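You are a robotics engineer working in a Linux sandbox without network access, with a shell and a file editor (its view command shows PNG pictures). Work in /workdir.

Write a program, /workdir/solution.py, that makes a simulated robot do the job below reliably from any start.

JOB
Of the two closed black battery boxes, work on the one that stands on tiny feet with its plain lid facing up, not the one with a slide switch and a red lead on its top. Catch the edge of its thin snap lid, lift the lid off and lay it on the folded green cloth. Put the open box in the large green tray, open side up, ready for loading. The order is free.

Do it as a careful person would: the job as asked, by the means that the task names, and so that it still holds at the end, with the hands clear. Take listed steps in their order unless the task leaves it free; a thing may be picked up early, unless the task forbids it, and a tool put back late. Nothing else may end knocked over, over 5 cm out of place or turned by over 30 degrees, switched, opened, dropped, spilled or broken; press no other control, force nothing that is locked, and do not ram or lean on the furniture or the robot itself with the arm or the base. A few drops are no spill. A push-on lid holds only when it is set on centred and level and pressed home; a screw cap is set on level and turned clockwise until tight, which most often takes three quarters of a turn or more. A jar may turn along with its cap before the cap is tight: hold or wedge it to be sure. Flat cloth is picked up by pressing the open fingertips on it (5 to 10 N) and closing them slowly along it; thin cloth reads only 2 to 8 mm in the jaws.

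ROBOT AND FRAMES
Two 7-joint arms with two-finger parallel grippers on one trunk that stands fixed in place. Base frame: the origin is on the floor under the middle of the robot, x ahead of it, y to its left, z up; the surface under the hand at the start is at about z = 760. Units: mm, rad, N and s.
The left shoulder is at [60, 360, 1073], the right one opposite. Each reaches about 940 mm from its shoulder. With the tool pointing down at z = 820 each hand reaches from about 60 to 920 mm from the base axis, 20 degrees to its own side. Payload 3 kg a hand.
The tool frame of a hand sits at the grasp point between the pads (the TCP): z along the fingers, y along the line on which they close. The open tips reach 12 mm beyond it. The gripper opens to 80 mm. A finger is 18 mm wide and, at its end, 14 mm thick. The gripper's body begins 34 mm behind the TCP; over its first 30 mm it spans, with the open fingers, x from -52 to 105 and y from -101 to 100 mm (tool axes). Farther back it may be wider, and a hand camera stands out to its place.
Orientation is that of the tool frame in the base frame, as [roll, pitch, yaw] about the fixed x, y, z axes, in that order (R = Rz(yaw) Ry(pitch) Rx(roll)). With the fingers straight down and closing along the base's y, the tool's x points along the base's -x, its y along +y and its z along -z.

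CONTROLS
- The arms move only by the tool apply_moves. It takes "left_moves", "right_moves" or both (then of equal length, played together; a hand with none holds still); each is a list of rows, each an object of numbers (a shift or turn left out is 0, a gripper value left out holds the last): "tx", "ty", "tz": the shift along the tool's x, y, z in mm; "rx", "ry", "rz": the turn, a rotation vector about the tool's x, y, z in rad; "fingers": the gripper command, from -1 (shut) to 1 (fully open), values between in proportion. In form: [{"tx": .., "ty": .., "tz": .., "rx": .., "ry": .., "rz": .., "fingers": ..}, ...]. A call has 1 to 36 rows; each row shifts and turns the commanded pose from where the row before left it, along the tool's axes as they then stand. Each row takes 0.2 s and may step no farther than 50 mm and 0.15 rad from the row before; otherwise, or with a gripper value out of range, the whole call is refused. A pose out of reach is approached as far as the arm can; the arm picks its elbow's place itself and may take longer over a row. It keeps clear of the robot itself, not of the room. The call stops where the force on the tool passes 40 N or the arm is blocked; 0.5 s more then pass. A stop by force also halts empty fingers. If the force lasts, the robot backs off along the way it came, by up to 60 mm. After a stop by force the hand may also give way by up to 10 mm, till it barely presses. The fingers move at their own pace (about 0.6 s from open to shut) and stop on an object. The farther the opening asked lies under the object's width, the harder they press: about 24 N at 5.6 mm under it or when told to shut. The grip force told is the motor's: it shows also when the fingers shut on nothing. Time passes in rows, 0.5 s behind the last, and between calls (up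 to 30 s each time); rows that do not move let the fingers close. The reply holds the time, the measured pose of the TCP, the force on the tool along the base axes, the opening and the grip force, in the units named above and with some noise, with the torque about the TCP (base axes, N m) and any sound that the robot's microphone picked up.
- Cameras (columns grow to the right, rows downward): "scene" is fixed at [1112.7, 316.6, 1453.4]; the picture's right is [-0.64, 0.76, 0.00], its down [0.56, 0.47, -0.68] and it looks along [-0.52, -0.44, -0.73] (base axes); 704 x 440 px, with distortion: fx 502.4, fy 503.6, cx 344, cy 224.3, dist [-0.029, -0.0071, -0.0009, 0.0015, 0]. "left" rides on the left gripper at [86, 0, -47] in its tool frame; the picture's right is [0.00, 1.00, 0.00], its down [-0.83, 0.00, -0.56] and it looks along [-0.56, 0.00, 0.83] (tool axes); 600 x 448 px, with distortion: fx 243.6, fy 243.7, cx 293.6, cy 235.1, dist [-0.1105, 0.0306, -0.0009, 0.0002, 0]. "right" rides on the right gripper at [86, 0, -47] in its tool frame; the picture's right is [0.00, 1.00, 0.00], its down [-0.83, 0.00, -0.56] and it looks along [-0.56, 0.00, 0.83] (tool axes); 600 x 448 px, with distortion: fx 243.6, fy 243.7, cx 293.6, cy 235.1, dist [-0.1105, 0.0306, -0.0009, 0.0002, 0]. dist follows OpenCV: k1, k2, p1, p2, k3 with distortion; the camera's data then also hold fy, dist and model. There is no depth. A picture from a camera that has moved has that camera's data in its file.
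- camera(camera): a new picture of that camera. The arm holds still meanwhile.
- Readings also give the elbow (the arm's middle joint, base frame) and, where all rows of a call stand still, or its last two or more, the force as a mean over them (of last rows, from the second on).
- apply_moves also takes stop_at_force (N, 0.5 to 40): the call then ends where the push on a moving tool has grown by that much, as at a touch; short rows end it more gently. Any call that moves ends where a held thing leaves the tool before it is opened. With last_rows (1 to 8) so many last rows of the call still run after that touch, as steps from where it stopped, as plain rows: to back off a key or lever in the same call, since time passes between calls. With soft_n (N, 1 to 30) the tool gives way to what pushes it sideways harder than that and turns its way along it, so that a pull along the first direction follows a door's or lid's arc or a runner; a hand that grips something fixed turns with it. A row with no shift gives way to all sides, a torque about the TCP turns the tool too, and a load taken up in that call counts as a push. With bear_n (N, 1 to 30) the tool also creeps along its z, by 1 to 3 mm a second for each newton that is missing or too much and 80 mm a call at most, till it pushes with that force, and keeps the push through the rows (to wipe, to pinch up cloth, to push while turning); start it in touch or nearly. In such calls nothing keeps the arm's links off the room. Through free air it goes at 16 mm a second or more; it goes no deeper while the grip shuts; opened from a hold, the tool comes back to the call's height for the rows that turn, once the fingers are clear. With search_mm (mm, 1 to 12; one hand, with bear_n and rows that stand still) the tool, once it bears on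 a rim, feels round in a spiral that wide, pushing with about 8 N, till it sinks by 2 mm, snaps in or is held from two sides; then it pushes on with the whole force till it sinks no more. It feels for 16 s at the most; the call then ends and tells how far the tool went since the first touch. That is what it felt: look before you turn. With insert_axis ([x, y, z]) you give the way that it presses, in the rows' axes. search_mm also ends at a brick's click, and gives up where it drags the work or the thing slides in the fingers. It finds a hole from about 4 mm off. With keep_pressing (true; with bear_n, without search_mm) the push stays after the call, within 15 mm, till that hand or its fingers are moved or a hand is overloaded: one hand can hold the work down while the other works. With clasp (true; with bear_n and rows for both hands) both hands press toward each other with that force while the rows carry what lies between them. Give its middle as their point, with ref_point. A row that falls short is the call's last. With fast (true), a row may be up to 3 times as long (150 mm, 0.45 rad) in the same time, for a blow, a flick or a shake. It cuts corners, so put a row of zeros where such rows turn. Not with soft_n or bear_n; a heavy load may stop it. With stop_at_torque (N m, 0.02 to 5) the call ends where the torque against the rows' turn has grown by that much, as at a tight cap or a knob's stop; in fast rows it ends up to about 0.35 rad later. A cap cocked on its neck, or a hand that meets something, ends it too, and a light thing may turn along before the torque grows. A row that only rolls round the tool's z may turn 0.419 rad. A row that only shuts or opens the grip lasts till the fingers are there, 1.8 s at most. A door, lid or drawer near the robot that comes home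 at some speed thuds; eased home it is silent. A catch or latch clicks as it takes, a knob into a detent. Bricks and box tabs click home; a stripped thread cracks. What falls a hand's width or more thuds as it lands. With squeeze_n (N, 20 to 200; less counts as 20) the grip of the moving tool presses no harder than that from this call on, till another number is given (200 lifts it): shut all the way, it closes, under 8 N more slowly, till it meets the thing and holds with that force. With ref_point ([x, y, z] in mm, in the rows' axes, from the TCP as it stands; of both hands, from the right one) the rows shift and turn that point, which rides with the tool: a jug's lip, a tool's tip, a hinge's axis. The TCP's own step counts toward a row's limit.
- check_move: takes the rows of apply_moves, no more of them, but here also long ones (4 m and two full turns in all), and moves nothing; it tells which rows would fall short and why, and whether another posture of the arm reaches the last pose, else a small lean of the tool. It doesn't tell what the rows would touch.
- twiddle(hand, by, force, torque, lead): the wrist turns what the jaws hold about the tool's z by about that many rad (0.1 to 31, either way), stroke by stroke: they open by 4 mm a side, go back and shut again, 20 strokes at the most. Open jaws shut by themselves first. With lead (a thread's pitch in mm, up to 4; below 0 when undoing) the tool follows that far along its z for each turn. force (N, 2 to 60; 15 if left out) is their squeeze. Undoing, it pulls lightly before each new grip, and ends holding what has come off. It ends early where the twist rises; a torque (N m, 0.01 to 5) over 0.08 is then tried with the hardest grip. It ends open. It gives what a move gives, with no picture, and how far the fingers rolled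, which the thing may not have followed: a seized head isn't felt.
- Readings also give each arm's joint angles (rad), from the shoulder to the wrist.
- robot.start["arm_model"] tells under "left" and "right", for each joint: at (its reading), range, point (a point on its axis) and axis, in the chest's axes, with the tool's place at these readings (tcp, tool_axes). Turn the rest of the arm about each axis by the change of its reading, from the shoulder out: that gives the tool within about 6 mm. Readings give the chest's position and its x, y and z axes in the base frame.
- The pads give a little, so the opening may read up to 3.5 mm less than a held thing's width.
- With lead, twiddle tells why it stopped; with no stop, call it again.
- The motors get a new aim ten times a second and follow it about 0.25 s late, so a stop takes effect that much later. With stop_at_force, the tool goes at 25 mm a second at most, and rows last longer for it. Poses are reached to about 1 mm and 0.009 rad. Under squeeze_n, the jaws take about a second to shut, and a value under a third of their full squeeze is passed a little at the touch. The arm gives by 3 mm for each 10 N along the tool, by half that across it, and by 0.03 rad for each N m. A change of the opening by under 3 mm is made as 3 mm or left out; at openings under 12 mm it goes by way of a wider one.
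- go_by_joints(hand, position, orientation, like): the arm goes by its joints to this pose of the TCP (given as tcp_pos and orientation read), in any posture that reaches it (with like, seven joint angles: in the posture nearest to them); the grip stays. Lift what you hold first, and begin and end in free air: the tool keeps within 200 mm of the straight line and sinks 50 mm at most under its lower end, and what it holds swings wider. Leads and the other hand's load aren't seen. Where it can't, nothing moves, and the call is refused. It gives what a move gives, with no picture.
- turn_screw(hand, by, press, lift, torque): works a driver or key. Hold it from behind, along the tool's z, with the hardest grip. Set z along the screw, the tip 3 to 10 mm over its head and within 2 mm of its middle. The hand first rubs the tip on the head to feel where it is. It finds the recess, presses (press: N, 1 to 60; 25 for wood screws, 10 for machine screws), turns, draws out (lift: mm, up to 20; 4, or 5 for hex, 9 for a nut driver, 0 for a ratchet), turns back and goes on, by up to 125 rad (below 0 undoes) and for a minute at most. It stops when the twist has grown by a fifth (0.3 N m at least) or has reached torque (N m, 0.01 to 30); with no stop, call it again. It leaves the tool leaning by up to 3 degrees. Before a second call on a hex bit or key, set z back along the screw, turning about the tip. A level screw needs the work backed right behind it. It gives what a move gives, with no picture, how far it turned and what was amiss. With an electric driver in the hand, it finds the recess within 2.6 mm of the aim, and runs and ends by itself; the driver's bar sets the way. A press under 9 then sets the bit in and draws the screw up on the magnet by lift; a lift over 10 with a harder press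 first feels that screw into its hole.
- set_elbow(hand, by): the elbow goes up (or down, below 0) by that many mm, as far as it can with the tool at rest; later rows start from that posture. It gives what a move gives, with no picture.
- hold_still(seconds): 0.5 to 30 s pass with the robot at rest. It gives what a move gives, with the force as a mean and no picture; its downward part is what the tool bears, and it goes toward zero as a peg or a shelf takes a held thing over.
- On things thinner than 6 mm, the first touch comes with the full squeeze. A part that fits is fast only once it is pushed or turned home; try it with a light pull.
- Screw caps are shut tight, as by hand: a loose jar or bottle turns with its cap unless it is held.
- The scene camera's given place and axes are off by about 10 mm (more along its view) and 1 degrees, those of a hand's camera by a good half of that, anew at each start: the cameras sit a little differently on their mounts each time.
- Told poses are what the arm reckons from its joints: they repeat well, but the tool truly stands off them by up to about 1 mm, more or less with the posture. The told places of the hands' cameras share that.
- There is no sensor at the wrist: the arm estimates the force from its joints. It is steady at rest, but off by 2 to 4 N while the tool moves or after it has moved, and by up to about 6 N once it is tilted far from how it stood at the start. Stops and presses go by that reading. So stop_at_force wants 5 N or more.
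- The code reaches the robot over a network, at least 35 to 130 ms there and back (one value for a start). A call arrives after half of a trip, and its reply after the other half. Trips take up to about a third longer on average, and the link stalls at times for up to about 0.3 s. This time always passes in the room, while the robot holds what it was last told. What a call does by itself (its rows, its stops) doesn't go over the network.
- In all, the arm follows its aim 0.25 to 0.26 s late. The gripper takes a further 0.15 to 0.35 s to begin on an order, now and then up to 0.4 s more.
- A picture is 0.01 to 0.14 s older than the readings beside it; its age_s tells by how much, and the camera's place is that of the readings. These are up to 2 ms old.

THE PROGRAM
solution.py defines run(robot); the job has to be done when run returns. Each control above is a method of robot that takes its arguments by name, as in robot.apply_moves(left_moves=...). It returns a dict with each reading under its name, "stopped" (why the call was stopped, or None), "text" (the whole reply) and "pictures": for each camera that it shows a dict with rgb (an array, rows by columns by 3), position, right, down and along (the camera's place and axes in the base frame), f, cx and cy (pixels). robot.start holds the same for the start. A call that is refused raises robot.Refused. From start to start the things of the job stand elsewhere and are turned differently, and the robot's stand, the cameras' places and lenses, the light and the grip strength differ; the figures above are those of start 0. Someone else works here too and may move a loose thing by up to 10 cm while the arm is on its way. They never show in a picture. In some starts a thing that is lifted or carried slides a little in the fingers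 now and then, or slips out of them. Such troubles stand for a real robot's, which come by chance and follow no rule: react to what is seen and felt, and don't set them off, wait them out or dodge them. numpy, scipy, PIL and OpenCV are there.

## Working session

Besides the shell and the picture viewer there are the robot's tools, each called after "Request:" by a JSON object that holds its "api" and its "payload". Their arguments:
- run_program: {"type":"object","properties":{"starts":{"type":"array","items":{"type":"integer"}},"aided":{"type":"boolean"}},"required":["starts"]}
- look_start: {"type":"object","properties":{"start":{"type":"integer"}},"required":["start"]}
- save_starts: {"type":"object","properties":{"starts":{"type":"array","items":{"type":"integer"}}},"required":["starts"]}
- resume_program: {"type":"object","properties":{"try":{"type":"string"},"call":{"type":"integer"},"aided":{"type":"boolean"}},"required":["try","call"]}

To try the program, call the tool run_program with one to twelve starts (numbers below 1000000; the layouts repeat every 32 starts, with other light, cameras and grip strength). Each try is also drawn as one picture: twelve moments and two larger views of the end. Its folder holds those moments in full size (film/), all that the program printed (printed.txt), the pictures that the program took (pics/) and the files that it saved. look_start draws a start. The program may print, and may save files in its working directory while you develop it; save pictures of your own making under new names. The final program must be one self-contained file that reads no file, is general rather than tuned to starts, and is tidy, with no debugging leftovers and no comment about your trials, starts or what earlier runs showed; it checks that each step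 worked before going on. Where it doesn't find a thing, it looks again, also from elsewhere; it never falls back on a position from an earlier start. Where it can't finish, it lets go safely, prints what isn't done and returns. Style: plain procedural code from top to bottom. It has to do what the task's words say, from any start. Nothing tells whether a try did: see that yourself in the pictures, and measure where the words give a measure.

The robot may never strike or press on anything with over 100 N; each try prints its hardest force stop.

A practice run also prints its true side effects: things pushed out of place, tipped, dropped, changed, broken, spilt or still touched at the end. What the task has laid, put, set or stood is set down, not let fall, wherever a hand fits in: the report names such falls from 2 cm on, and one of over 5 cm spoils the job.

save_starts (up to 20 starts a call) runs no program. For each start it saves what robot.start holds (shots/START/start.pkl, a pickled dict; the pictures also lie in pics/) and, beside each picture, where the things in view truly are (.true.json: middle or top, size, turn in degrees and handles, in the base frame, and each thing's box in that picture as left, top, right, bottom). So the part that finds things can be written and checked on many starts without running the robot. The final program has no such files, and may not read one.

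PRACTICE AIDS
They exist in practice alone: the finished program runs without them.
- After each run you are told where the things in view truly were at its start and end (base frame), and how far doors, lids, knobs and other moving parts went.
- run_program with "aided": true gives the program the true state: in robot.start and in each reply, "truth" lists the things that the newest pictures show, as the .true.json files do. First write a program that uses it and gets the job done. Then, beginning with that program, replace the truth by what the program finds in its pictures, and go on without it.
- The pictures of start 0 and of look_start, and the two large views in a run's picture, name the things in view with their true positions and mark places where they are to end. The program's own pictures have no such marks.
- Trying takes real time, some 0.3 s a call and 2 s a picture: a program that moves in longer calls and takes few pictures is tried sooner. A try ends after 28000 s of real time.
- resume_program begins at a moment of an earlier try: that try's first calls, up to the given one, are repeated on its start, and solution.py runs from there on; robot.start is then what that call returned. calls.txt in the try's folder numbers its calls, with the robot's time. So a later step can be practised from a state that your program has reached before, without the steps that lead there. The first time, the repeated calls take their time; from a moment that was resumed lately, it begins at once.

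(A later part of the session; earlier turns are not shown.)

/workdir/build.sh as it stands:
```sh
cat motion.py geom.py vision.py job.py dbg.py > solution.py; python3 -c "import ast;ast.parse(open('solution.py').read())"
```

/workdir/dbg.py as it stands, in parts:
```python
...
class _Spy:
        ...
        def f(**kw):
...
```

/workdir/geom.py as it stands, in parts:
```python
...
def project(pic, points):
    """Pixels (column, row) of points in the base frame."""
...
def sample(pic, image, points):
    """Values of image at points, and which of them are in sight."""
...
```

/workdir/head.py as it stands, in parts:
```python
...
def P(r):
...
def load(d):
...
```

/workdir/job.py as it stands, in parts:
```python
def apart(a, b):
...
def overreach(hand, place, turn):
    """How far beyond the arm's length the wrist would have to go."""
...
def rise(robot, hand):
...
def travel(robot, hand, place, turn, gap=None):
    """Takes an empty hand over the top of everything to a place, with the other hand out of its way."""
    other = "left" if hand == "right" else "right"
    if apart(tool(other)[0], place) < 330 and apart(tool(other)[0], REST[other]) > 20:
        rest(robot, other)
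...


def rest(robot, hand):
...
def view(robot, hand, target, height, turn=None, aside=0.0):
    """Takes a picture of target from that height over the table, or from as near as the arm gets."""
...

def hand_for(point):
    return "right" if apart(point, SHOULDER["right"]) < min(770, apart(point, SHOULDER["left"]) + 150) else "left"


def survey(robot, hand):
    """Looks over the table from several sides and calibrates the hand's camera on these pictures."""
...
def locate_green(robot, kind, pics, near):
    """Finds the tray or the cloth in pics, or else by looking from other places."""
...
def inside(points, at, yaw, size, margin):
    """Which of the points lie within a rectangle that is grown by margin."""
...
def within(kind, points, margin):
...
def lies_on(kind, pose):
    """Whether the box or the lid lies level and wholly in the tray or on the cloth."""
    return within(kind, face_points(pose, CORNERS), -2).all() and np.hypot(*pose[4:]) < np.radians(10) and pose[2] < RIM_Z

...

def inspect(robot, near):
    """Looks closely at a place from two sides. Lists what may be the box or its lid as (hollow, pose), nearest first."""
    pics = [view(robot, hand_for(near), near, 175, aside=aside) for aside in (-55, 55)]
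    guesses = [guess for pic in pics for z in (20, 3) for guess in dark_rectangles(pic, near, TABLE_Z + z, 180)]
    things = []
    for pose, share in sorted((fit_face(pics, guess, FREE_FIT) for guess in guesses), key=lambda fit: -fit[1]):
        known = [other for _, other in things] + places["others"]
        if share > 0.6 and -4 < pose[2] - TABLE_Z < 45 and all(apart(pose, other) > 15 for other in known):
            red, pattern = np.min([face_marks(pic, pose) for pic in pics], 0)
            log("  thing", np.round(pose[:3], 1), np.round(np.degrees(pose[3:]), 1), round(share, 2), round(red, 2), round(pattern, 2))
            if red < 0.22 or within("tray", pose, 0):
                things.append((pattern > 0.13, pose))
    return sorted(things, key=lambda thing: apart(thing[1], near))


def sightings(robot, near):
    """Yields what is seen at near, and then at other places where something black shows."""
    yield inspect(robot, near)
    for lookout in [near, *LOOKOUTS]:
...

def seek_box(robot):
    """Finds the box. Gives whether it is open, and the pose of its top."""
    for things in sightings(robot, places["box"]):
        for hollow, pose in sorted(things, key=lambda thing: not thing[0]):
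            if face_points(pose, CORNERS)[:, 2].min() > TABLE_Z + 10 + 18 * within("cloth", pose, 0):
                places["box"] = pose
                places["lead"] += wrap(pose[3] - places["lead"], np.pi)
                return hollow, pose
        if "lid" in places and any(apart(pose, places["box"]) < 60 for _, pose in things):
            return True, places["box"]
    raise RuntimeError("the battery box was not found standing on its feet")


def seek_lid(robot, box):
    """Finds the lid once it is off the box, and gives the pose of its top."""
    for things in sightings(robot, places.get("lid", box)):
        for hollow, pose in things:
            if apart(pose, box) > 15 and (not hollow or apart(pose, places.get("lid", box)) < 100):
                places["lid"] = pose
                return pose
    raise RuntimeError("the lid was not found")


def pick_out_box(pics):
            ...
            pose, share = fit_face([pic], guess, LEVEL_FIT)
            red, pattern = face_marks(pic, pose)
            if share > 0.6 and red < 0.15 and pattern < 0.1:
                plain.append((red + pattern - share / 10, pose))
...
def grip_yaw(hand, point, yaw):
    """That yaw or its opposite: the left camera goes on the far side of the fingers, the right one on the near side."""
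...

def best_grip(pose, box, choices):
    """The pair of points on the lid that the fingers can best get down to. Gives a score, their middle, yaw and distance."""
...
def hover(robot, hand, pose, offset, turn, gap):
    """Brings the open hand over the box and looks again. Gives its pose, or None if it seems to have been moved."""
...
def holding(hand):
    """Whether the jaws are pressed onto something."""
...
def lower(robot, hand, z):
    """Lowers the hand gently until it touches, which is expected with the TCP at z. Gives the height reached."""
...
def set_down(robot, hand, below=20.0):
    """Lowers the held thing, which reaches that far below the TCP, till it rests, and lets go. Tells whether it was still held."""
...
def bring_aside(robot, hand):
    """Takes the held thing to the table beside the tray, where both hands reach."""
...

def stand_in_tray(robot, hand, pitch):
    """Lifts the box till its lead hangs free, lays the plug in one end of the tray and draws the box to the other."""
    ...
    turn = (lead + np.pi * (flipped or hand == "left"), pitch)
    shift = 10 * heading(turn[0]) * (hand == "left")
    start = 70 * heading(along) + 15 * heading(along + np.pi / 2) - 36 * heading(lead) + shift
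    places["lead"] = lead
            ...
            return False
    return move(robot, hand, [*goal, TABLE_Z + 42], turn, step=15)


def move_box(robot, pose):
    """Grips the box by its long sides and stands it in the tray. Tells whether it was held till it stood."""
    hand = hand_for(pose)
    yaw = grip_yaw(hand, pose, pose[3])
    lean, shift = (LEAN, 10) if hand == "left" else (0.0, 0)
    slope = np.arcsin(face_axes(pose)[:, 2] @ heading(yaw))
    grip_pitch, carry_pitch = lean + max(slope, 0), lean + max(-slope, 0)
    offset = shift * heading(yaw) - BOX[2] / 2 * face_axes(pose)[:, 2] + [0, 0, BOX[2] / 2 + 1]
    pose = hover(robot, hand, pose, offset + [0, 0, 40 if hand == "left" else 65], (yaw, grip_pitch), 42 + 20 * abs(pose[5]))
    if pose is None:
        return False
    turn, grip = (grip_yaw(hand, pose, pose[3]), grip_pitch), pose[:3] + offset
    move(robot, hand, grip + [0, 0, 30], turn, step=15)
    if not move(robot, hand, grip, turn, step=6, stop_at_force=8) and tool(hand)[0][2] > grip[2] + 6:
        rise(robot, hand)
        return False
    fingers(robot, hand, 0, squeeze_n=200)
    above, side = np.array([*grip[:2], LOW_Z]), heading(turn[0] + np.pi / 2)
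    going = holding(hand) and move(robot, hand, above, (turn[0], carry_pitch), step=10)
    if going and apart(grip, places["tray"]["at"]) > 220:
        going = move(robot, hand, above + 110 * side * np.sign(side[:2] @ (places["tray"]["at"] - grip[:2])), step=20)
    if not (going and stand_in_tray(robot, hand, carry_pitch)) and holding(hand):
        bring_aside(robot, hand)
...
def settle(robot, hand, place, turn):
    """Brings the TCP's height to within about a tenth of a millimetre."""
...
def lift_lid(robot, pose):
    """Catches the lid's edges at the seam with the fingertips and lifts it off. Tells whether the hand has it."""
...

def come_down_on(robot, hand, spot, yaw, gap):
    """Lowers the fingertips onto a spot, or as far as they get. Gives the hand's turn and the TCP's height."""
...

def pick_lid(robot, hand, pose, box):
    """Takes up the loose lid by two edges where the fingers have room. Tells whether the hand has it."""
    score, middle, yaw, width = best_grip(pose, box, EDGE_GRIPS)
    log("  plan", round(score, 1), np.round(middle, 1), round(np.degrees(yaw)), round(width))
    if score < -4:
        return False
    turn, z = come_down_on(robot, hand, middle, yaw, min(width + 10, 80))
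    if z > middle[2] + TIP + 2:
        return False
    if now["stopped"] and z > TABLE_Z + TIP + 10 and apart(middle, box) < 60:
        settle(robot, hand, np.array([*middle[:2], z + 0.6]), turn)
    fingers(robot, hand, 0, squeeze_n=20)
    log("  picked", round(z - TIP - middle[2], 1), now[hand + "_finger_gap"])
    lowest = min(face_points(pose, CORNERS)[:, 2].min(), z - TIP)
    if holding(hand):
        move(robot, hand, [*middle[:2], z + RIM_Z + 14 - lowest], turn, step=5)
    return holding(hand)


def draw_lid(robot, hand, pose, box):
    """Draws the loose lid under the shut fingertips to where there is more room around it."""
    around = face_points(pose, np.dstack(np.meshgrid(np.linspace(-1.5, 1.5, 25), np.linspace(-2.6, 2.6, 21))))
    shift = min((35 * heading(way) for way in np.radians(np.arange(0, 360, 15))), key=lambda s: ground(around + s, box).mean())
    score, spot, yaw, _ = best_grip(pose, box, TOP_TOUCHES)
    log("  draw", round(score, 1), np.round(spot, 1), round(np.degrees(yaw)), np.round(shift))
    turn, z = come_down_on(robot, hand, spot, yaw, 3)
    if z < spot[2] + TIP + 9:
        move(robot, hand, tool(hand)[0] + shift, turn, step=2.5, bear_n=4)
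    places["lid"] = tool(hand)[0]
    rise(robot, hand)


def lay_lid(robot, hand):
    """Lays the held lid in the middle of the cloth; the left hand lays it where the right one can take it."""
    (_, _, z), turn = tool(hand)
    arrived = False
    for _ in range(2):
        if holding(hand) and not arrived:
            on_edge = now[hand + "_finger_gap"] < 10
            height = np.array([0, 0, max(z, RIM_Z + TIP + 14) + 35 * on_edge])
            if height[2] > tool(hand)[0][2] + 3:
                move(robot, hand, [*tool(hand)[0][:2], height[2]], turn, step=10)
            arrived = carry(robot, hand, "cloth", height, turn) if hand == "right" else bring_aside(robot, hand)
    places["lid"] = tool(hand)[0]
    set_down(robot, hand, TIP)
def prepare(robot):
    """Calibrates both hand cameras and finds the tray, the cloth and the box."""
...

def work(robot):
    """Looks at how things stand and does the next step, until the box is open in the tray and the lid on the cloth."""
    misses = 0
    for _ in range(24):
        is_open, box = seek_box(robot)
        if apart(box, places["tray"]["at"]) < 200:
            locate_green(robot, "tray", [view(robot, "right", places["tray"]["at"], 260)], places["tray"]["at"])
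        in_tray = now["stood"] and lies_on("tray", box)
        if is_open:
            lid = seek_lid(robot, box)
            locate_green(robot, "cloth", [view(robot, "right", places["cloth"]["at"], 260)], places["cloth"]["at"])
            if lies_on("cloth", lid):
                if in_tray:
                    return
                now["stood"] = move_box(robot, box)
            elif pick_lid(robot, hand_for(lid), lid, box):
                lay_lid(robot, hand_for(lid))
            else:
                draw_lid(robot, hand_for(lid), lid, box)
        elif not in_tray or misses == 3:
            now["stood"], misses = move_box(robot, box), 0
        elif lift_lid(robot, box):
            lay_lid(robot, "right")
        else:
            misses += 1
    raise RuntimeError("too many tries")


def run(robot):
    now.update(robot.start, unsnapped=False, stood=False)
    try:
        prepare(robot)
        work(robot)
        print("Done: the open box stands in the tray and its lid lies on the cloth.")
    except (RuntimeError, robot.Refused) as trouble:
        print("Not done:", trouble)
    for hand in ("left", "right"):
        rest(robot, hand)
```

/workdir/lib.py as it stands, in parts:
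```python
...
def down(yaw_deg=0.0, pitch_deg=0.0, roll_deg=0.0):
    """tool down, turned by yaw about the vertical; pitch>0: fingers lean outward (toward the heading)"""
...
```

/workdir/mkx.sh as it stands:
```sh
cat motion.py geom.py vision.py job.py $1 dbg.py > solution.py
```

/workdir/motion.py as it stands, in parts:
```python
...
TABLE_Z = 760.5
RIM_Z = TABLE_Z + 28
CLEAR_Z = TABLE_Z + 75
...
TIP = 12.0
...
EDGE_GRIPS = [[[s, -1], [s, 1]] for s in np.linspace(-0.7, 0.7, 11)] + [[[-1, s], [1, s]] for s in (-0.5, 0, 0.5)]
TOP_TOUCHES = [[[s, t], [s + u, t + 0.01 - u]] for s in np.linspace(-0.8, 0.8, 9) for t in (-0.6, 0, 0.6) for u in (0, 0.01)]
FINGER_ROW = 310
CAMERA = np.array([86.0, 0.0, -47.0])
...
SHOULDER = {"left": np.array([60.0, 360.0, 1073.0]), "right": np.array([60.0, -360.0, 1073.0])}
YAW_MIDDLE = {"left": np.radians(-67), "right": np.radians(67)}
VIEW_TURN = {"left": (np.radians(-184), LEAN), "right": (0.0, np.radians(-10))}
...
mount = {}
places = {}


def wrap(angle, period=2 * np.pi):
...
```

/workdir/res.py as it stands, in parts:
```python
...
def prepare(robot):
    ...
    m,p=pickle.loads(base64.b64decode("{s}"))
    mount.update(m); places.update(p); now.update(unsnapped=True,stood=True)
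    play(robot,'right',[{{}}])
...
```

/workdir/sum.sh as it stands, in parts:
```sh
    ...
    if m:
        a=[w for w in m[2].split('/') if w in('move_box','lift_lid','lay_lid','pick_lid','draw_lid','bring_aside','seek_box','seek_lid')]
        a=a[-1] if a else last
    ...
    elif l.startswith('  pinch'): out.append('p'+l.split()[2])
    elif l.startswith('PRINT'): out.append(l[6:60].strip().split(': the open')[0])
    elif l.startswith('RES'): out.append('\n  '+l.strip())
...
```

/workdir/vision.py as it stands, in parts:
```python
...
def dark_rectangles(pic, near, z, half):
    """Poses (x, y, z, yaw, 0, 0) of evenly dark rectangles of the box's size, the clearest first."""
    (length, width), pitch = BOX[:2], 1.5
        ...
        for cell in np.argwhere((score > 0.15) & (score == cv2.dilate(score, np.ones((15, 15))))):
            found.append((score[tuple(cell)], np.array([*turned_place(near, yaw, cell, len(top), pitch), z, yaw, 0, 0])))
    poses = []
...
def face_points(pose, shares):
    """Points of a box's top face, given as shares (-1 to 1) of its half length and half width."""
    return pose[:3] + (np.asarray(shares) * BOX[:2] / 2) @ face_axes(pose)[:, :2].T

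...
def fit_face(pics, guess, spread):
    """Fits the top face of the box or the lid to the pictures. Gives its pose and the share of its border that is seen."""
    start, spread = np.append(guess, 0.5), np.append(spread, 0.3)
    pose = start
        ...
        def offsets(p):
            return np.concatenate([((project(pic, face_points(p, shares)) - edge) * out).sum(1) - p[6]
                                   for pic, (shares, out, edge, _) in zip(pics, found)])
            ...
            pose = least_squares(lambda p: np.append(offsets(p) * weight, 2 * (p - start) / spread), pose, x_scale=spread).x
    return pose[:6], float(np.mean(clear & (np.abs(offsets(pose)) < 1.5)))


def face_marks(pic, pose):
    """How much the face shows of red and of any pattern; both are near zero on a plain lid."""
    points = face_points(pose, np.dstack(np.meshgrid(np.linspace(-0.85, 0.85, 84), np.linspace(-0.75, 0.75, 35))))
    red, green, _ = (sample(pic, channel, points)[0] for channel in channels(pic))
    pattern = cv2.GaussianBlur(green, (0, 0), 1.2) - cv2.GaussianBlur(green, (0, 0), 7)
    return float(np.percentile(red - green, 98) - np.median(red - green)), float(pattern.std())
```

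```bash
cd /workdir; cp job.py bak/job_v4.py; cp vision.py bak/vision_v4.py; cp motion.py bak/motion_v4.py; python3 - <<'P'
s=open('vision.py').read()
s=s.replace('''"""Poses (x, y, z, yaw, 0, 0) of evenly dark rectangles of the box's size, the clearest first."""''','''"""Poses (x, y, z, yaw, pitch, roll, width) of level, evenly dark rectangles of the box's size, the clearest first."""''')
s=s.replace("z, yaw, 0, 0])))","z, yaw, 0, 0, width])))")
s=s.replace("(np.asarray(shares) * BOX[:2] / 2)","(np.asarray(shares) * [BOX[0], pose[6]] / 2)")
s=s.replace("start, spread = np.append(guess, 0.5), np.append(spread, 0.3)","start, spread = np.append(guess, 0.5), np.append(spread, [0.1, 0.3])")
s=s.replace(".sum(1) - p[6]",".sum(1) - p[7]").replace("return pose[:6], float(","return pose[:7], float(")
a=s.index('def face_marks')
s=s[:a]+'''def face_marks(pic, pose):
    """How much the face shows of red, of any pattern and of a pale switch at one end; all are small on a plain lid."""
    points = face_points(pose, np.dstack(np.meshgrid(np.linspace(-0.85, 0.85, 84), np.linspace(-0.75, 0.75, 35))))
    red, green, _ = (sample(pic, channel, points)[0] for channel in channels(pic))
    smooth = cv2.GaussianBlur(green, (0, 0), 1.2)
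    switch = max(np.percentile(end[5:-5], 92) - np.median(end) for end in (smooth[:, :16], smooth[:, -16:]))
    return np.percentile(red - green, 98) - np.median(red - green), (smooth - cv2.GaussianBlur(green, (0, 0), 7)).std(), switch


def lead_redness(pic, pose, way):
    """How much red wire shows just beyond one end of the box."""
    points = face_points(pose, np.dstack(np.meshgrid(way * np.linspace(1.1, 1.4, 20), np.linspace(-1, 1, 50)))) - [0, 0, 7]
    red, green, _ = (sample(pic, channel, points)[0] for channel in channels(pic))
    return np.percentile(red - green, 97) - np.median(red - green)
'''
open('vision.py','w').write(s)
P
cat > t_sw.py <<'P'
exec(open('head.py').read())
import glob
out={k:[] for k in ('under','closed','open','lid','side')}; leads=[]
for d in ['runs/037_start31']+sorted(glob.glob('runs/038*')+glob.glob('runs/029*')+glob.glob('runs/031*')):
    R=recs.load(d); mount.update(R[-1]['mount'])
    I=[r for r in R if 'inspect' in r['who']][:(40 if d[-2:]=='40' else 10)]
    for a,b in zip(I[::2],I[1::2]):
        ps=[P(a),P(b)]
        tb={t['name']:t for t in a['truth']}
        bx=tb.get('footed battery box'); ld=tb.get('footed battery box lid')
        if not bx: continue
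        closed=ld and apart(ld['centre'],bx['centre'])<4
        for t,dz in ((bx,10 if closed else 7),(None if closed else ld,1)):
            if not t: continue
            side=60<t['tilt']<120
            if side and t is ld: continue
            c=np.array(t['centre']); u=np.array([project(p,c) for p in ps])
            if u[:,1].max()>280 or u.min()<40 or u[:,0].max()>560: continue
            G=[g for p in ps for z in (20,3) for g in dark_rectangles(p,c,TABLE_Z+z,70) if apart(g,c)<25]
            if not G: print('none',d,a['call']); continue
            pose,s=max((fit_face(ps,g,FREE_FIT) for g in G),key=lambda f:f[1])
            p2,s2=max((fit_face(ps,np.array([*g[:2],TABLE_Z+35,g[3],0,0,18]),FREE_FIT) for g in G if g[2]>775),key=lambda f:f[1],default=(pose,0))
            m=np.array([face_marks(p,pose) for p in ps])
            k='side' if side else 'lid' if t is ld else 'under' if t['tilt']>160 else 'closed' if closed else 'open'
            out[k].append((m.min(0)[1],m.min(0)[2],m.mean(0)[2],s,s2,s2-s,p2[2],abs(np.degrees(p2[5]))))
            if side: print(c,p2[:3],np.degrees(p2[3:6]),round(s2,2),round(s,2))
            if t is bx and not side:
                way=np.sign(np.cos(pose[3]-np.radians(t['yaw']+90)))
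                leads.append((a['cam']=='left',np.mean([lead_redness(p,pose,way)-lead_redness(p,pose,-way) for p in ps])))
np.set_printoptions(precision=3)
for n,v in out.items():
    v=np.array(v); print(n,len(v)); print(np.percentile(v,[0,50,100],axis=0))
leads=np.array(leads)
for h in (1,0): print('lead',h,np.percentile(leads[leads[:,0]==h,1],[0,2,5,20,50,100]))
P
time python3 t_sw.py
```

```text
[545. -97. 779.] [544.4 -97.7 793.1] [164.1   0.4  -1. ] 0.99 0.58
[545. -97. 779.] [544.7 -97.5 792.5] [164.2   0.2  -2.6] 0.98 0.65
[545. -97. 779.] [544.6 -97.7 792.8] [164.2  -0.1  -1.8] 0.99 0.64
[545. -97. 779.] [544.6 -97.6 792.7] [164.2  -0.   -2. ] 0.97 0.65
[545. -97. 779.] [544.5 -97.7 793.1] [164.2  -0.3  -1.7] 0.99 0.66
[545. -97. 779.] [544.7 -97.6 792.8] [164.2  -0.2  -1.7] 0.99 0.66
[519. -91. 779.] [518.7 -92.2 792.8] [162.7  -0.5  -1.3] 0.97 0.66
[519. -91. 779.] [518.9 -92.2 792.8] [162.7  -0.3  -1.5] 0.98 0.66
[516. -90. 779.] [516.  -91.3 792.9] [163.   -0.3  -1.9] 0.98 0.66
[518. -92. 779.] [517.9 -93.1 793.1] [162.7  -0.2  -1.5] 0.99 0.66
[516. -90. 779.] [515.2 -91.1 793.3] [162.3  -0.4  -1.9] 0.98 0.66
[517. -91. 779.] [516.7 -92.2 793. ] [163.2  -0.4  -2.4] 0.99 0.66
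[519. -90. 779.] [518.9 -90.5 792.7] [162.9  -0.1  -2.1] 0.98 0.68
[518. -91. 779.] [517.5 -92.6 793.3] [162.6  -0.2  -1.4] 0.99 0.65
[519. -90. 779.] [518.8 -91.5 793. ] [162.9  -0.4  -2.3] 0.99 0.66
[520. -92. 779.] [520.1 -93.3 793.2] [163.1  -0.5  -2.1] 0.98 0.66
[522. -90. 779.] [521.5 -91.2 792.9] [163.   -0.3  -1.6] 0.98 0.64
[521. -88. 779.] [520.4 -89.1 792.5] [163.   -0.3  -2.1] 0.97 0.61
under 3
[[  0.062   0.186   0.327   0.984   0.445  -0.539 796.257   0.18 ]
 [  0.064   0.273   0.483   0.984   0.453  -0.531 796.546   0.212]
 [  0.071   0.381   0.546   1.      0.469  -0.531 797.011   0.908]]
closed 65
[[  0.027   0.037   0.066   0.75    0.391  -0.602 779.46    0.045]
 [  0.034   0.06    0.093   0.992   0.5    -0.484 793.979   1.562]
 [  0.04    0.116   0.154   1.      0.664  -0.18  798.968   7.672]]
open 31
[[  0.213   0.179   0.227   0.875   0.555  -0.367 778.75    0.024]
 [  0.267   0.239   0.338   0.914   0.641  -0.281 792.344   4.248]
 [  0.33    0.423   0.782   0.992   0.781  -0.164 797.728  11.845]]
lid 33
[[  0.02    0.045   0.052   0.773   0.383  -0.586 763.883   0.014]
 [  0.043   0.095   0.116   1.      0.484  -0.469 796.167   1.007]
 [  0.059   0.143   0.534   1.      0.672  -0.164 828.8     7.717]]
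side 18
[[  0.012   0.03    0.041   0.578   0.969   0.305 792.47    0.986]
 [  0.014   0.04    0.053   0.656   0.984   0.328 792.931   1.861]
 [  0.075   0.134   0.41    0.68    0.992   0.414 793.275   2.559]]
lead 1 [0.043 0.047 0.05  0.063 0.091 0.256]
lead 0 [-0.742 -0.55   0.138  0.217  0.285  0.612]
real	2m59.542s
user	2m58.459s
sys	0m0.947s
```

```bash
cd /workdir; python3 - <<'P'
s=open('vision.py').read()
s=s[:s.index('\n\ndef lead_redness')]
open('vision.py','w').write(s)

s=open('motion.py').read()
a=s.index('TOP_TOUCHES'); b=s.index('FINGER_ROW')
s=s[:a]+s[b:]
s=s.replace('YAW_MIDDLE =','''OTHER = {"left": "right", "right": "left"}
BOX_GRIP = {"left": (10.0, LEAN), "right": (20.0, 0.0)}
MEETING = np.array([600.0, 0.0, 980.0])
YAW_MIDDLE =''')
open('motion.py','w').write(s)

s=open('job.py').read()
def sub(a,b):
    global s
    assert s.count(a)==1,(a,s.count(a))
    s=s.replace(a,b)
def fun(name,text):
    global s
    a=s.index('def '+name+'('); b=s.find('\n\n\ndef ',a); b=len(s)-1 if b<0 else b
    s=s[:a]+text.strip('\n')+s[b:]
sub('''    other = "left" if hand == "right" else "right"
''','''    other = OTHER[hand]
''')
fun('hand_for','''
def hand_for(point):
    left, right = (apart(point, SHOULDER[hand]) for hand in ("left", "right"))
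    return "right" if right < max(left, min(770, left + 150)) else "left"
''')
sub("np.hypot(*pose[4:])","np.hypot(*pose[4:6])")
fun('ground','''
def ground(points, box=None):
    """How high the table, the tray, the cloth and the box stand at points."""
    z = np.where(within("tray", points, -7), TABLE_Z + 2, np.where(within("tray", points, 3), RIM_Z, TABLE_Z))
    z = np.maximum(z, within("cloth", points, 10) * (TABLE_Z + 20))
    return z if box is None else np.maximum(z, inside(points, box, box[3], BOX, 1.5) * box[2])
''')
fun('inspect','''
def inspect(robot, near):
    """Looks closely at a place from two sides. Lists what may be the box or its lid as (upper face, pose), nearest first."""
    pics = [view(robot, hand_for(near), near, 175, aside=aside) for aside in (-55, 55)]
    guesses = [guess for pic in pics for z in (20, 3) for guess in dark_rectangles(pic, near, TABLE_Z + z, 180)]
    guesses += [guess + [0, 0, 14, 0, 0, 0, -14] for guess in guesses if guess[2] > TABLE_Z + 10]
    things = []
    for pose, share in sorted((fit_face(pics, guess, FREE_FIT) for guess in guesses), key=lambda fit: -fit[1]):
        known, narrow = [other for _, other in things] + places["others"], pose[6] < BOX[1] - 7
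        if share > 0.6 + 0.2 * narrow and -4 < pose[2] - TABLE_Z < 45 and all(apart(pose, other) > 15 for other in known):
            reds, patterns, switches = np.transpose([face_marks(pic, pose) for pic in pics])
            face = "underside" if min(patterns) > 0.05 and np.mean(switches) > 0.22 else "plain"
            face = "side" if narrow else "hollow" if min(patterns) > 0.13 else face
            log("  thing", face, np.round(pose[:3], 1), np.round(np.degrees(pose[3:6]), 1), round(share, 2), round(min(reds), 2), round(min(patterns), 3), round(np.mean(switches), 2))
            if min(reds) < 0.22 or within("tray", pose, 0):
                things.append((face, pose))
    return sorted(things, key=lambda thing: apart(thing[1], near))
''')
fun('seek_box','''
def seek_box(robot):
    """Finds the box. Gives the face that it turns up, and the pose of that face."""
    for things in sightings(robot, places["box"]):
        for face, pose in sorted(things, key=lambda thing: thing[0] == "plain"):
            if face_points(pose, CORNERS)[:, 2].min() > TABLE_Z + 10 + 18 * within("cloth", pose, 0):
                places["box"] = pose
                places["lead"] += wrap(pose[3] - places["lead"], np.pi)
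                return "underside" if face == "plain" and apart(places.get("lid", pose), pose) > 150 else face, pose
        if "lid" in places and any(apart(pose, places["box"]) < 60 for _, pose in things):
            return "hollow", places["box"]
    raise RuntimeError("the battery box was not found")
''')
fun('seek_lid','''
def seek_lid(robot, box):
    """Finds the lid once it is off the box. Gives the pose of its top, or None."""
    for things in sightings(robot, places.get("lid", box)):
        for face, pose in things:
            if apart(pose, box) > 15 and face != "side" and (face == "plain" or apart(pose, places.get("lid", box)) < 100):
                places["lid"] = pose
                return pose
    return None
''')
sub("red, pattern = face_marks(pic, pose)\n","red, pattern, _ = face_marks(pic, pose)\n")
fun('best_grip','''
def finger_room(pose, ends, box=None):
    """How far below a face the fingertips can get when they close on these two points of its border."""
    first, second = face_points(pose, ends)
    way = np.arctan2(*(second - first)[1::-1])
    finger = np.array([[*(edge + sign * out * heading(way) + side * heading(way + np.pi / 2))[:2], up]
                       for edge, sign in ((first, -1), (second, 1)) for out, up in FINGER_SHAPE for side in (-10, 0, 10)])
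    return min(first[2], second[2]) - (ground(finger, box) - finger[:, 2]).max()


def best_grip(pose, box):
    """The pair of points on the lid's border that the fingers can best get down to, and a score for it."""
    found = []
    for ends in EDGE_GRIPS:
        first, second = face_points(pose, ends)
        flaws = abs(second[2] - first[2]) / 3 + np.abs(np.sum(ends, 0)).sum() + apart(first, second) / 70
        found.append((first, second, min(finger_room(pose, ends, box), 5) - flaws))
    return max(found, key=lambda grip: grip[2])
''')
sub('''    shift = 10 * heading(turn[0]) * (hand == "left")
''','''    shift = BOX_GRIP[hand][0] * heading(turn[0])
''')
sub('''    return move(robot, hand, [*goal, TABLE_Z + 42], turn, step=15)
''','''    return move(robot, hand, [*goal, TABLE_Z + 42], turn, step=15)


def turn_over(robot, giver, pitch):
    """Passes the box between the hands, held level and face to face, so that it ends the other way up. Gives the hand that has it."""
    taker, facing = OTHER[giver], {"left": np.pi, "right": 0.0}
    pitches = {giver: pitch, taker: BOX_GRIP[taker][1]}
    level = {hand: (facing[hand] - pitches[hand], 0.0, -np.pi / 2) for hand in facing}
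    away = {hand: heading(facing[hand] - np.pi / 2) for hand in facing}
    grip = {hand: MEETING + BOX_GRIP[hand][0] * heading(facing[hand]) + (BOX[2] / 2 + 1) * away[hand] for hand in facing}
    places["lead"] = facing[giver] + np.pi * (np.cos(tool(giver)[1][0] - places["lead"]) < 0)
    rest(robot, taker)
    if move(robot, giver, [*tool(giver)[0][:2], HOP_Z], step=25) and move(robot, giver, grip[giver], level[giver], step=25):
        if move(robot, taker, grip[taker] + 130 * away[taker], level[taker], 54) and holding(giver):
            move(robot, taker, grip[taker] + 35 * away[taker], level[taker], step=20)
            if move(robot, taker, grip[taker], level[taker], step=5, stop_at_force=10):
                fingers(robot, taker, 0, squeeze_n=200)
    passed = holding(taker) and abs(now[taker + "_finger_gap"] - BOX[1]) < 4
    keeper, free = (taker, giver) if passed else (giver, taker)
    fingers(robot, free, 54)
    move(robot, free, tool(free)[0] + 130 * away[free], step=20)
    rest(robot, free)
    move(robot, keeper, grip[keeper], (facing[keeper], pitches[keeper]))
    return keeper, pitches[keeper]
''')
fun('move_box','''
def move_box(robot, face, pose):
    """Grips the box by its long sides and stands it in the tray, underside down. Tells whether it was held till it stood."""
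    hand = hand_for(pose)
    yaw, (shift, lean) = grip_yaw(hand, pose, pose[3]), BOX_GRIP[hand]
    share = shift * np.cos(yaw - pose[3]) / (BOX[0] / 2)
    if finger_room(pose, [[share, -1], [share, 1]]) < min(5, finger_room(pose, [[-1, 0], [1, 0]]) - 1):
        shift_box(robot, hand, pose)
        return False
    slope = np.arcsin(face_axes(pose)[:, 2] @ heading(yaw))
    grip_pitch, carry_pitch = lean + max(slope, 0), lean + max(-slope, 0)
    offset = shift * heading(yaw) - BOX[2] / 2 * face_axes(pose)[:, 2] + [0, 0, BOX[2] / 2 + 1]
    pose = hover(robot, hand, pose, offset + [0, 0, 40 if hand == "left" else 65], (yaw, grip_pitch), pose[6] + 10 + 20 * abs(pose[5]))
    if pose is None:
        return False
    turn, grip = (grip_yaw(hand, pose, pose[3]), grip_pitch), pose[:3] + offset
    move(robot, hand, grip + [0, 0, 30], turn, step=15)
    if not move(robot, hand, grip, turn, step=6, stop_at_force=8) and tool(hand)[0][2] > grip[2] + 6:
        rise(robot, hand)
        return False
    fingers(robot, hand, 0, squeeze_n=200)
    above, side = np.array([*grip[:2], max(LOW_Z, grip[2] + 35)]), heading(turn[0] + np.pi / 2)
    going = holding(hand) and move(robot, hand, above, (turn[0], carry_pitch), step=10)
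    if going and apart(grip, places["tray"]["at"]) > 220:
        going = move(robot, hand, above + 110 * side * np.sign(side[:2] @ (places["tray"]["at"] - grip[:2])), step=20)
    if going and face == "underside":
        hand, carry_pitch = turn_over(robot, hand, carry_pitch)
    if not (going and holding(hand) and stand_in_tray(robot, hand, carry_pitch)) and holding(hand):
        bring_aside(robot, hand)
    places["box"] = np.array([*tool(hand)[0][:2], TABLE_Z + BOX[2], tool(hand)[1][0], 0, 0, BOX[1]])
    return set_down(robot, hand, 34 if face == "side" else 20)


def tip_over(robot, pose):
    """Looks which flank of the box that lies on its side is its underside, and pushes it over onto that."""
    hand, yaw, unlike = "right", grip_yaw("right", pose, pose[3]), {}
    for way in (-1, 1):
        pic = view(robot, hand, pose, 170, (yaw, VIEW_TURN[hand][1]), 110 * way)
        middle = pose[:3] + way * pose[6] / 2 * heading(yaw + np.pi / 2) - [0, 0, BOX[1] / 2]
        marks = face_marks(pic, np.array([*middle, yaw, 0, np.pi / 2, BOX[1] - 3]))
        log("  flank", way, *np.round(marks, 3).tolist())
        unlike[way] = abs(np.log(marks[1] / 0.07))
    push = min(unlike, key=unlike.get) * heading(yaw + np.pi / 2)
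    start = pose[:3] - 25 * push + [0, 0, 1]
    travel(robot, hand, start + [0, 0, 45], (grip_yaw(hand, pose, yaw + np.pi / 2), 0), 15)
    if move(robot, hand, start, step=6, stop_at_force=6):
        move(robot, hand, start + 32 * push + [0, 0, 11], step=2.5)
    rise(robot, hand)
''')
sub('''def stand_in_tray(''','''def come_down_on(robot, hand, spot, yaw, gap, roll=0.0):
    """Lowers the fingertips onto a spot, or as far as they get. Gives the hand's turn and the TCP's height."""
    turn = (grip_yaw(hand, spot, yaw), 0, roll)
    if overreach(hand, spot + [0, 0, TIP], turn) > 0:
        turn = (turn[0], LEAN if hand == "left" else -LEAN / 2, roll)
    travel(robot, hand, [*spot[:2], CLEAR_Z], turn, gap)
    return turn, lower(robot, hand, spot[2] + TIP)


def shift_box(robot, hand, pose):
    """Takes the box by its ends and sets it away from what leaves the fingers no room at its sides."""
    shifts = [way * 28 * heading(pose[3] + np.pi / 2) for way in (-1, 1)]
    shift = min(shifts, key=lambda s: ground(face_points(pose, np.random.default_rng(0).uniform(-1.5, 1.5, (200, 2))) + s).mean())
    turn, z = come_down_on(robot, hand, pose[:3] - [0, 0, 1], pose[3] + np.pi / 2, 80)
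    if z < pose[2] + TIP - 4:
        fingers(robot, hand, 0, squeeze_n=200)
        if holding(hand) and move(robot, hand, [*pose[:2], z + 6], turn, step=4):
            move(robot, hand, tool(hand)[0] + shift, turn, step=5, stop_at_force=8)
        set_down(robot, hand, z - TABLE_Z)
    rise(robot, hand)


def stand_in_tray(''')
a=s.rindex('def come_down_on'); b=s.index('def pick_lid'); s=s[:a]+s[b:]
fun('pick_lid','''
def pick_lid(robot, hand, pose, box):
    """Takes up the loose lid by two edges where the fingers have room. Tells whether the hand has it."""
    first, second, score = best_grip(pose, box)
    middle, yaw = (first + second) / 2, np.arctan2(*(second - first)[1::-1]) + np.pi / 2
    log("  plan", round(score, 1), np.round(middle, 1), round(np.degrees(yaw)), round(apart(first, second)))
    if score > -4:
        turn, z = come_down_on(robot, hand, middle, yaw, min(apart(first, second) + 10, 80))
    if score <= -4 or z > middle[2] + TIP + 2:
        draw_lid(robot, hand, pose, box)
        return False
    if now["stopped"] and z > TABLE_Z + TIP + 10 and apart(middle, box) < 60:
        settle(robot, hand, np.array([*middle[:2], z + 0.6]), turn[:2])
    fingers(robot, hand, 0, squeeze_n=20)
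    log("  picked", round(z - TIP - middle[2], 1), now[hand + "_finger_gap"])
    lowest = min(face_points(pose, CORNERS)[:, 2].min(), z - TIP)
    if holding(hand):
        move(robot, hand, [*middle[:2], z + RIM_Z + 14 - lowest], turn, step=5)
    return holding(hand)
''')
a=s.index('def draw_lid'); b=s.index('def lay_lid'); s=s[:a]+s[b:]
sub('def pick_lid(','''def draw_lid(robot, hand, pose, box):
    """Draws the loose lid under one fingertip to where it has more room. In the tray, the other finger props the wall behind."""
    tray, around = places["tray"], face_points(pose, np.dstack(np.meshgrid(np.linspace(-1.5, 1.5, 25), np.linspace(-2.6, 2.6, 21))))
    quarter = min(range(4), key=lambda k: ground(around + 35 * heading(tray["yaw"] + k * np.pi / 2), box).mean())
    way = tray["yaw"] + quarter * np.pi / 2
    frame = np.array([heading(way), heading(way + np.pi / 2)])
    spot, opening, advance = pose[:3] - 8 * frame[0], 0, 35
    if within("tray", pose, 0):
        room = np.roll(GREEN_SIZE["tray"][:2], quarter) / 2 - [28, 18]
        local = frame[:, :2] @ (spot[:2] - tray["at"])
        spot += (np.clip(local, -room, room) - local) @ frame
        slack = max(local[0] + room[0], 0)
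        opening = min(slack + advance, 75)
        advance = max(opening - slack, 0)
    sign = np.sin(way - grip_yaw(hand, spot, way + np.pi / 2))
    log("  draw", np.round(spot, 1), round(np.degrees(way)), opening, advance)
    _, z = come_down_on(robot, hand, spot, way + np.pi / 2, 3, 0.1 * sign)
    if z < spot[2] + TIP + 9:
        rows = [{"ty": sign * (advance - opening / 2) / 12, "fingers": (3 + opening * i / 12) / 40 - 1} for i in range(1, 13)]
        play(robot, hand, rows + [{}, {}], bear_n=4)
    places["lid"] = spot + advance * frame[0]
    rise(robot, hand)


def pick_lid(''')
fun('work','''
def work(robot):
    """Looks at how things stand and does the next step, until the box is open in the tray and the lid on the cloth."""
    stood, misses = False, 0
    for _ in range(24):
        face, box = seek_box(robot)
        if apart(box, places["tray"]["at"]) < 200:
            locate_green(robot, "tray", [view(robot, "right", places["tray"]["at"], 260)], places["tray"]["at"])
        lid = seek_lid(robot, box) if face == "hollow" else None
        if lid is not None:
            locate_green(robot, "cloth", [view(robot, "right", places["cloth"]["at"], 260)], places["cloth"]["at"])
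            done["the lid lies on the cloth"] = lies_on("cloth", lid)
        done["the open box stands in the tray"] = face == "hollow" and stood and lies_on("tray", box)
        roomy = stood and within("tray", face_points(box, np.multiply(CORNERS, [0.5, 76 / box[6]])), -3).all()
        if lid is not None and not lies_on("cloth", lid):
            if pick_lid(robot, hand_for(lid), lid, box):
                lay_lid(robot, hand_for(lid))
        elif done["the open box stands in the tray"]:
            return
        elif face == "side" and roomy and within("tray", face_points(box, np.multiply(CORNERS, [1, 4.6])), -5).all():
            tip_over(robot, box)
        elif face != "plain" or not (roomy and lies_on("tray", box)) or misses == 3:
            stood, misses = move_box(robot, face, box), 0
        elif lift_lid(robot, box):
            lay_lid(robot, "right")
        else:
            misses += 1
''')
fun('run','''
def run(robot):
    now.update(robot.start, unsnapped=False)
    done.update({"the lid lies on the cloth": False, "the open box stands in the tray": False})
    try:
        prepare(robot)
        work(robot)
    except (RuntimeError, robot.Refused) as trouble:
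        print("Stopped:", trouble)
    for hand in ("left", "right"):
        set_down(robot, hand)
        rest(robot, hand)
    for goal, reached in done.items():
        print("Done:" if reached else "NOT done:", goal)
''')
open('job.py','w').write(s)
s=open('motion.py').read()
s=s.replace("places = {}\n","places = {}\ndone = {}\n")
open('motion.py','w').write(s)
P
./build.sh; python3 -m pyflakes solution.py 2>/dev/null | head; grep -n "def " job.py | wc -l
```

```text
47
```

```bash
cd /workdir; python3 - <<'P'
s=open('job.py').read()
def sub(a,b):
    global s
    assert s.count(a)==1,(a,s.count(a))
    s=s.replace(a,b)
sub('''def inspect(''','''def clutter(pose, shift, box=None):
    """The mean height of what would surround the box or the lid after that shift."""
    around = np.dstack(np.meshgrid(np.linspace(-1.5, 1.5, 25), np.linspace(-2.6, 2.6, 21)))
    return ground(face_points(pose, around) + shift, box).mean()


def inspect(''')
sub('''    shifts = [way * 28 * heading(pose[3] + np.pi / 2) for way in (-1, 1)]
    shift = min(shifts, key=lambda s: ground(face_points(pose, np.random.default_rng(0).uniform(-1.5, 1.5, (200, 2))) + s).mean())
''','''    shift = min((way * heading(pose[3] + np.pi / 2) for way in (-28, 28)), key=lambda s: clutter(pose, s))
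''')
sub('''    tray, around = places["tray"], face_points(pose, np.dstack(np.meshgrid(np.linspace(-1.5, 1.5, 25), np.linspace(-2.6, 2.6, 21))))
    quarter = min(range(4), key=lambda k: ground(around + 35 * heading(tray["yaw"] + k * np.pi / 2), box).mean())
''','''    tray = places["tray"]
    quarter = min(range(4), key=lambda k: clutter(pose, 35 * heading(tray["yaw"] + k * np.pi / 2), box))
''')
open('job.py','w').write(s)
P
sed -i "s/'draw_lid',/'draw_lid','tip_over','turn_over','shift_box',/; s/l\[6:60\].strip().split(': the open')\[0\]/l[6:24].strip()/" sum.sh
sed -i 's/now.update(unsnapped=True,stood=True)/now.update(unsnapped=UNS)/; s/^x=f/UNS=not __import__("os").environ.get("SNAP")\nx=f/; s/unsnapped=UNS/unsnapped={UNS}/' res.py
cat > lg.sh <<'P'
#!/bin/bash
# ./lg.sh RUNDIR FROMCALL NLINES : compact log
sed -n "/^$2 /,\$p" runs/$1/log.txt | grep -vE '^[0-9]+ [lr] \S*(travel|settle) ' | sed -E 's/the force on the tool changed by as much as/TOUCH/; s/, /,/g; s/seek_(box|lid)\/sightings\///; s/^([0-9]+ [lr] \S+) [0-9.]+ /\1 /; s/ +/ /g; s/PIC [0-9]+ //; s/\(.box lid.,/(lid/; s/\(.box.,/(box/' | awk '!/ inspect /||(n++%2==0)' | cut -c1-150 | head -${3:-60}
P
chmod +x lg.sh; SNAP=1 python3 res.py 038_start40 61
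```

```text
(no output)
```

Request:
{"api": "resume_program", "payload": {"try": "038_start40", "call": 61, "aided": true}}

```text
start 40: the program ran to its end; ended at 813 s after 416 calls; force stops 0; side effects: box a tipped; picture: runs/044_start40/film.png
truly, at the start (base frame, mm): footed battery box middle [764.0, 123.0, 770.0], turned -94.0 degrees; folded cleaning cloth middle [612.0, -357.0, 770.0], turned -75.0 degrees; kit tray top [563.0, -99.0, 763.0], turned 177.0 degrees; purple nine volt battery middle [647.0, 216.0, 769.0], turned -89.0 degrees; alkaline battery middle [648.0, 253.0, 768.0], turned 3.0 degrees; alkaline battery middle [648.0, 239.0, 768.0], turned 3.0 degrees; red jumper wire middle [615.0, 312.0, 762.0]; red jumper wire middle [629.0, 314.0, 762.0]; red button cap middle [773.0, -273.0, 773.0], slid to -0.0 (shut 0.0, open 0.0); green button cap middle [781.0, -293.0, 773.0], slid to -0.0 (shut 0.0, open 0.0); black jumper wire middle [620.0, 353.0, 762.0]; red battery lead middle [665.0, 152.0, 771.0]; black battery lead middle [667.0, 154.0, 770.0]; orange jumper wire middle [636.0, 354.0, 762.0]; white button cap middle [798.0, -325.0, 773.0], slid to -0.0 (shut 0.0, open 0.0); buttons tray middle [790.0, -300.0, 767.0], turned -90.0 degrees
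truly, at the end (base frame, mm): footed battery box middle [530.0, -59.0, 779.0], turned 87.0 degrees; folded cleaning cloth middle [612.0, -357.0, 770.0], turned -75.0 degrees; kit tray top [566.0, -94.0, 763.0], turned 177.0 degrees; propeller middle [458.0, -566.0, 804.0], turned to 0.0 degrees (shut 0.0, open 360.0); motor module middle [450.0, -560.0, 780.0], turned -90.0 degrees; lamp module middle [550.0, -560.0, 775.0], turned -90.0 degrees; red jumper wire middle [615.0, 312.0, 762.0]; black jumper wire middle [620.0, 353.0, 762.0]; red jumper wire middle [629.0, 314.0, 762.0]; orange jumper wire middle [636.0, 354.0, 762.0]; green jumper wire middle [642.0, 358.0, 762.0]; white jumper wire middle [648.0, 353.0, 762.0]; blue jumper wire middle [655.0, 358.0, 762.0]; alkaline battery middle [648.0, 253.0, 768.0], turned 3.0 degrees; yellow jumper wire middle [661.0, 348.0, 762.0]; alkaline battery middle [648.0, 239.0, 768.0], turned 3.0 degrees
truly, parts that move: red button cap slides from 0 (shut) to 0 (open) mm: -0 at the start, -0 to -0 on the way, -0 at the end; green button cap slides from 0 (shut) to 0 (open) mm: -0 at the start, -0 to -0 on the way, -0 at the end; white button cap slides from 0 (shut) to 0 (open) mm: -0 at the start, -0 to -0 on the way, -0 at the end; footed battery box switch slides from -3 (shut) to 0 (open) mm: -3 at the start, -3 to -3 on the way, -3 at the end; propeller turns from 0 (shut) to 360 (open) degrees: 0 at the start, 0 to 0 on the way, 0 at the end
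NOT done: the lid lies on the cloth
NOT done: the open box stands in the tray
```

```bash
cd /workdir; ./sum.sh 044; ./lg.sh 044_start40 1 60
```

```text
044_start40: move_box@8 tip_over@29 move_box@43 tip_over@64 move_box@78 tip_over@99 move_box@113 tip_over@134 move_box@148 tip_over@169 move_box@183 tip_over@204 move_box@218 tip_over@239 move_box@253 tip_over@274 move_box@288 tip_over@309 move_box@323 tip_over@344 tip_over@358 tip_over@372 move_box@386 tip_over@407 NOT done: the lid NOT done: the open
1 r prepare [516.1,-89.0,835.7] [3.138,0.002,2.836] [0.3,2.0,1.5] g 28.3 0.0 
3 r inspect (box[545,-97,779],87,91) (lid[542,-106,779],87,91)
 thing side [544.6 -97.6 792.6] [164. 0.8 -1.7] 0.98 0.02 0.015 0.06
7 r view (box[545,-97,779],87,91) (lid[542,-106,779],87,91)
9 r move_box/hover (box[545,-97,779],87,91) (lid[542,-106,779],87,91)
 hover [544.9 -97.3 792.6] [ 165.6 0.8 -1.7 1028.6] 0.91
10 r move_box [564.3,-103.3,823.4] [-3.14,-0.002,2.892] [0.8,0.0,1.8] g 28.3 0.1 
11 r move_box [564.7,-102.9,793.4] [-3.14,-0.002,2.892] [0.0,-0.6,1.9] g 28.3 0.1 
12 r move_box/fingers [564.7,-102.9,793.4] [-3.14,-0.003,2.892] [0.2,-0.4,1.8] g 16.9 22.9 
13 r move_box [563.8,-102.4,828.8] [3.141,0.019,2.892] [-0.6,-0.5,1.1] g 16.9 22.9 
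14 r move_box/stand_in_tray [564.2,-103.3,930.1] [3.142,0.018,2.892] [1.0,-1.3,-0.6] g 16.9 23.3 
15 r move_box/stand_in_tray/carry [618.6,-80.9,930.6] [3.14,0.012,2.843] [0.1,-0.3,0.2] g 16.9 23.2 
16 r move_box/stand_in_tray/carry (box[599,-73,916],10,90) (lid[596,-82,916],-3,90)
17 r move_box/stand_in_tray [618.6,-80.9,835.6] [3.14,0.012,2.843] [0.3,0.8,0.9] g 16.9 23.2 
18 r move_box/stand_in_tray [533.6,-99.3,802.4] [3.14,0.012,2.843] [1.2,-1.1,2.1] g 16.9 22.6 
19 r move_box/set_down/lower [533.8,-99.0,804.4] [3.14,0.012,2.843] [1.0,-0.9,0.9] g 16.9 23.4 
20 r move_box/set_down/lower [534.3,-98.9,794.1] [3.14,0.01,2.843] [1.5,-0.9,2.7] g 16.9 22.8 TOUCH 
21 r move_box/set_down/let_go/fingers [533.5,-99.3,794.0] [-3.141,0.017,2.848] [1.0,-0.2,1.8] g 26.8 0.0 
22 r move_box/set_down/let_go/rise [533.8,-100.0,834.8] [-3.141,0.017,2.848] [1.2,-0.4,0.3] g 26.8 0.1 
24 r inspect (box[514,-92,779],88,91) (lid[511,-101,779],88,91)
 thing side [513.8 -92.7 792.6] [163.4 -0.7 -2.2] 0.98 0.04 0.015 0.06
28 r view (box[514,-92,779],88,91) (lid[511,-101,779],88,91)
30 r tip_over (box[514,-92,779],88,91) (lid[511,-101,779],88,91)
 flank -1 0.04699999839067459 0.1459999978542328 0.06800000369548798
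32 r tip_over (box[514,-92,779],88,91) (lid[511,-101,779],88,91)
 flank 1 0.03099999949336052 0.09700000286102295 0.2709999978542328
34 r tip_over [506.9,-116.5,793.6] [3.14,-0.004,-1.866] [1.0,0.7,2.2] g 14.8 0.1 
35 r tip_over [516.3,-85.7,804.5] [3.14,-0.004,-1.866] [1.3,-1.6,0.9] g 14.8 0.0 
36 r tip_over/rise [516.6,-85.5,835.4] [3.14,-0.004,-1.866] [2.0,-0.8,0.3] g 14.8 0.1 
38 r inspect (box[522,-68,779],88,91) (lid[519,-77,779],88,91)
 thing side [521.5 -68.5 793.9] [162.7 -1.3 -5.2] 0.98 0.03 0.015 0.07
42 r view (box[522,-68,779],88,91) (lid[519,-77,779],88,91)
44 r move_box/hover (box[522,-68,779],88,91) (lid[519,-77,779],88,91)
 hover [521.6 -68.2 793.9] [ 163.1 -1.3 -5.2 1028.6] 0.89
45 r move_box [541.0,-73.3,824.7] [3.138,0.028,2.846] [0.6,-0.3,1.0] g 29.9 0.1 
46 r move_box [541.1,-73.3,795.6] [-3.14,0.016,2.848] [0.6,-0.3,1.7] g 29.9 0.1 
47 r move_box/fingers [540.9,-73.4,794.7] [-3.14,0.016,2.848] [0.7,-0.3,1.1] g 16.9 22.9 
48 r move_box [540.1,-73.3,829.9] [3.14,0.009,2.848] [-0.1,-1.6,-0.9] g 16.9 22.7 
49 r move_box/stand_in_tray [541.2,-73.4,930.5] [-3.14,0.002,2.849] [0.4,-0.2,0.7] g 16.9 23.4 
50 r move_box/stand_in_tray/carry [616.6,-79.8,930.8] [3.138,0.002,2.841] [-0.1,0.4,0.9] g 16.9 23.0 
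51 r move_box/stand_in_tray/carry (box[598,-72,916],148,90) (lid[595,-82,916],162,90)
52 r move_box/stand_in_tray [616.9,-80.0,835.4] [-3.136,0.0,2.841] [0.9,-2.1,1.7] g 16.9 23.3 
53 r move_box/stand_in_tray [535.7,-100.9,802.8] [3.14,-0.005,2.847] [0.6,-0.1,0.9] g 16.9 22.5 
54 r move_box/set_down/lower [535.8,-101.0,804.4] [3.14,-0.005,2.847] [0.6,-0.3,0.5] g 16.9 23.0 
55 r move_box/set_down/lower [535.2,-100.4,794.3] [3.14,-0.005,2.847] [0.6,-0.2,2.0] g 16.9 22.2 TOUCH 
56 r move_box/set_down/let_go/fingers [535.3,-100.4,794.3] [3.14,-0.005,2.847] [0.7,-0.2,2.3] g 26.8 0.0 
57 r move_box/set_down/let_go/rise [534.8,-101.0,835.0] [3.138,-0.003,2.847] [0.8,0.4,-0.1] g 26.8 0.0 
59 r inspect (box[516,-93,779],88,91) (lid[514,-102,779],88,91)
 thing side [516.2 -93.8 793. ] [163.3 -0.8 -3.2] 0.98 0.04 0.016 0.05
63 r view (box[516,-93,779],88,91) (lid[514,-102,779],88,91)
65 r tip_over (box[516,-93,779],88,91) (lid[514,-102,779],88,91)
 flank -1 0.03799999877810478 0.11900000274181366 0.06599999964237213
67 r tip_over (box[516,-93,779],88,91) (lid[514,-102,779],88,91)
 flank 1 0.035999998450279236 0.07400000095367432 0.3019999861717224
69 r tip_over [509.5,-117.8,793.5] [3.141,0.0,-1.862] [0.7,-0.6,3.0] g 14.8 0.1 
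70 r tip_over [518.5,-86.5,804.5] [3.141,0.0,-1.862] [0.1,-1.7,1.5] g 14.8 0.1 
71 r tip_over/rise [518.5,-86.7,835.9] [3.141,0.0,-1.862] [-0.2,-1.1,0.9] g 14.8 0.1 
73 r inspect (box[522,-75,779],88,91) (lid[519,-84,779],88,91)
 thing side [521.8 -75.3 793.5] [162.6 -0.7 -3.9] 0.99 0.03 0.013 0.06
77 r view (box[522,-75,779],88,91) (lid[519,-84,779],88,91)
```

```bash
cd /workdir; ls runs/044_start40/film | head -20; python3 - <<'P'
import cv2,glob
f=sorted(glob.glob('runs/044_start40/film/*'))
print([cv2.imread(x).shape for x in f[:2]+f[-2:]])
P
```

```text
00_98s.png
01_119s.png
02_150s.png
03_178s.png
04_220s.png
05_260s.png
06_327s.png
07_386s.png
08_482s.png
09_570s.png
10_708s.png
11_813s.png
[(400, 640, 3), (400, 640, 3), (400, 640, 3), (400, 640, 3)]
```

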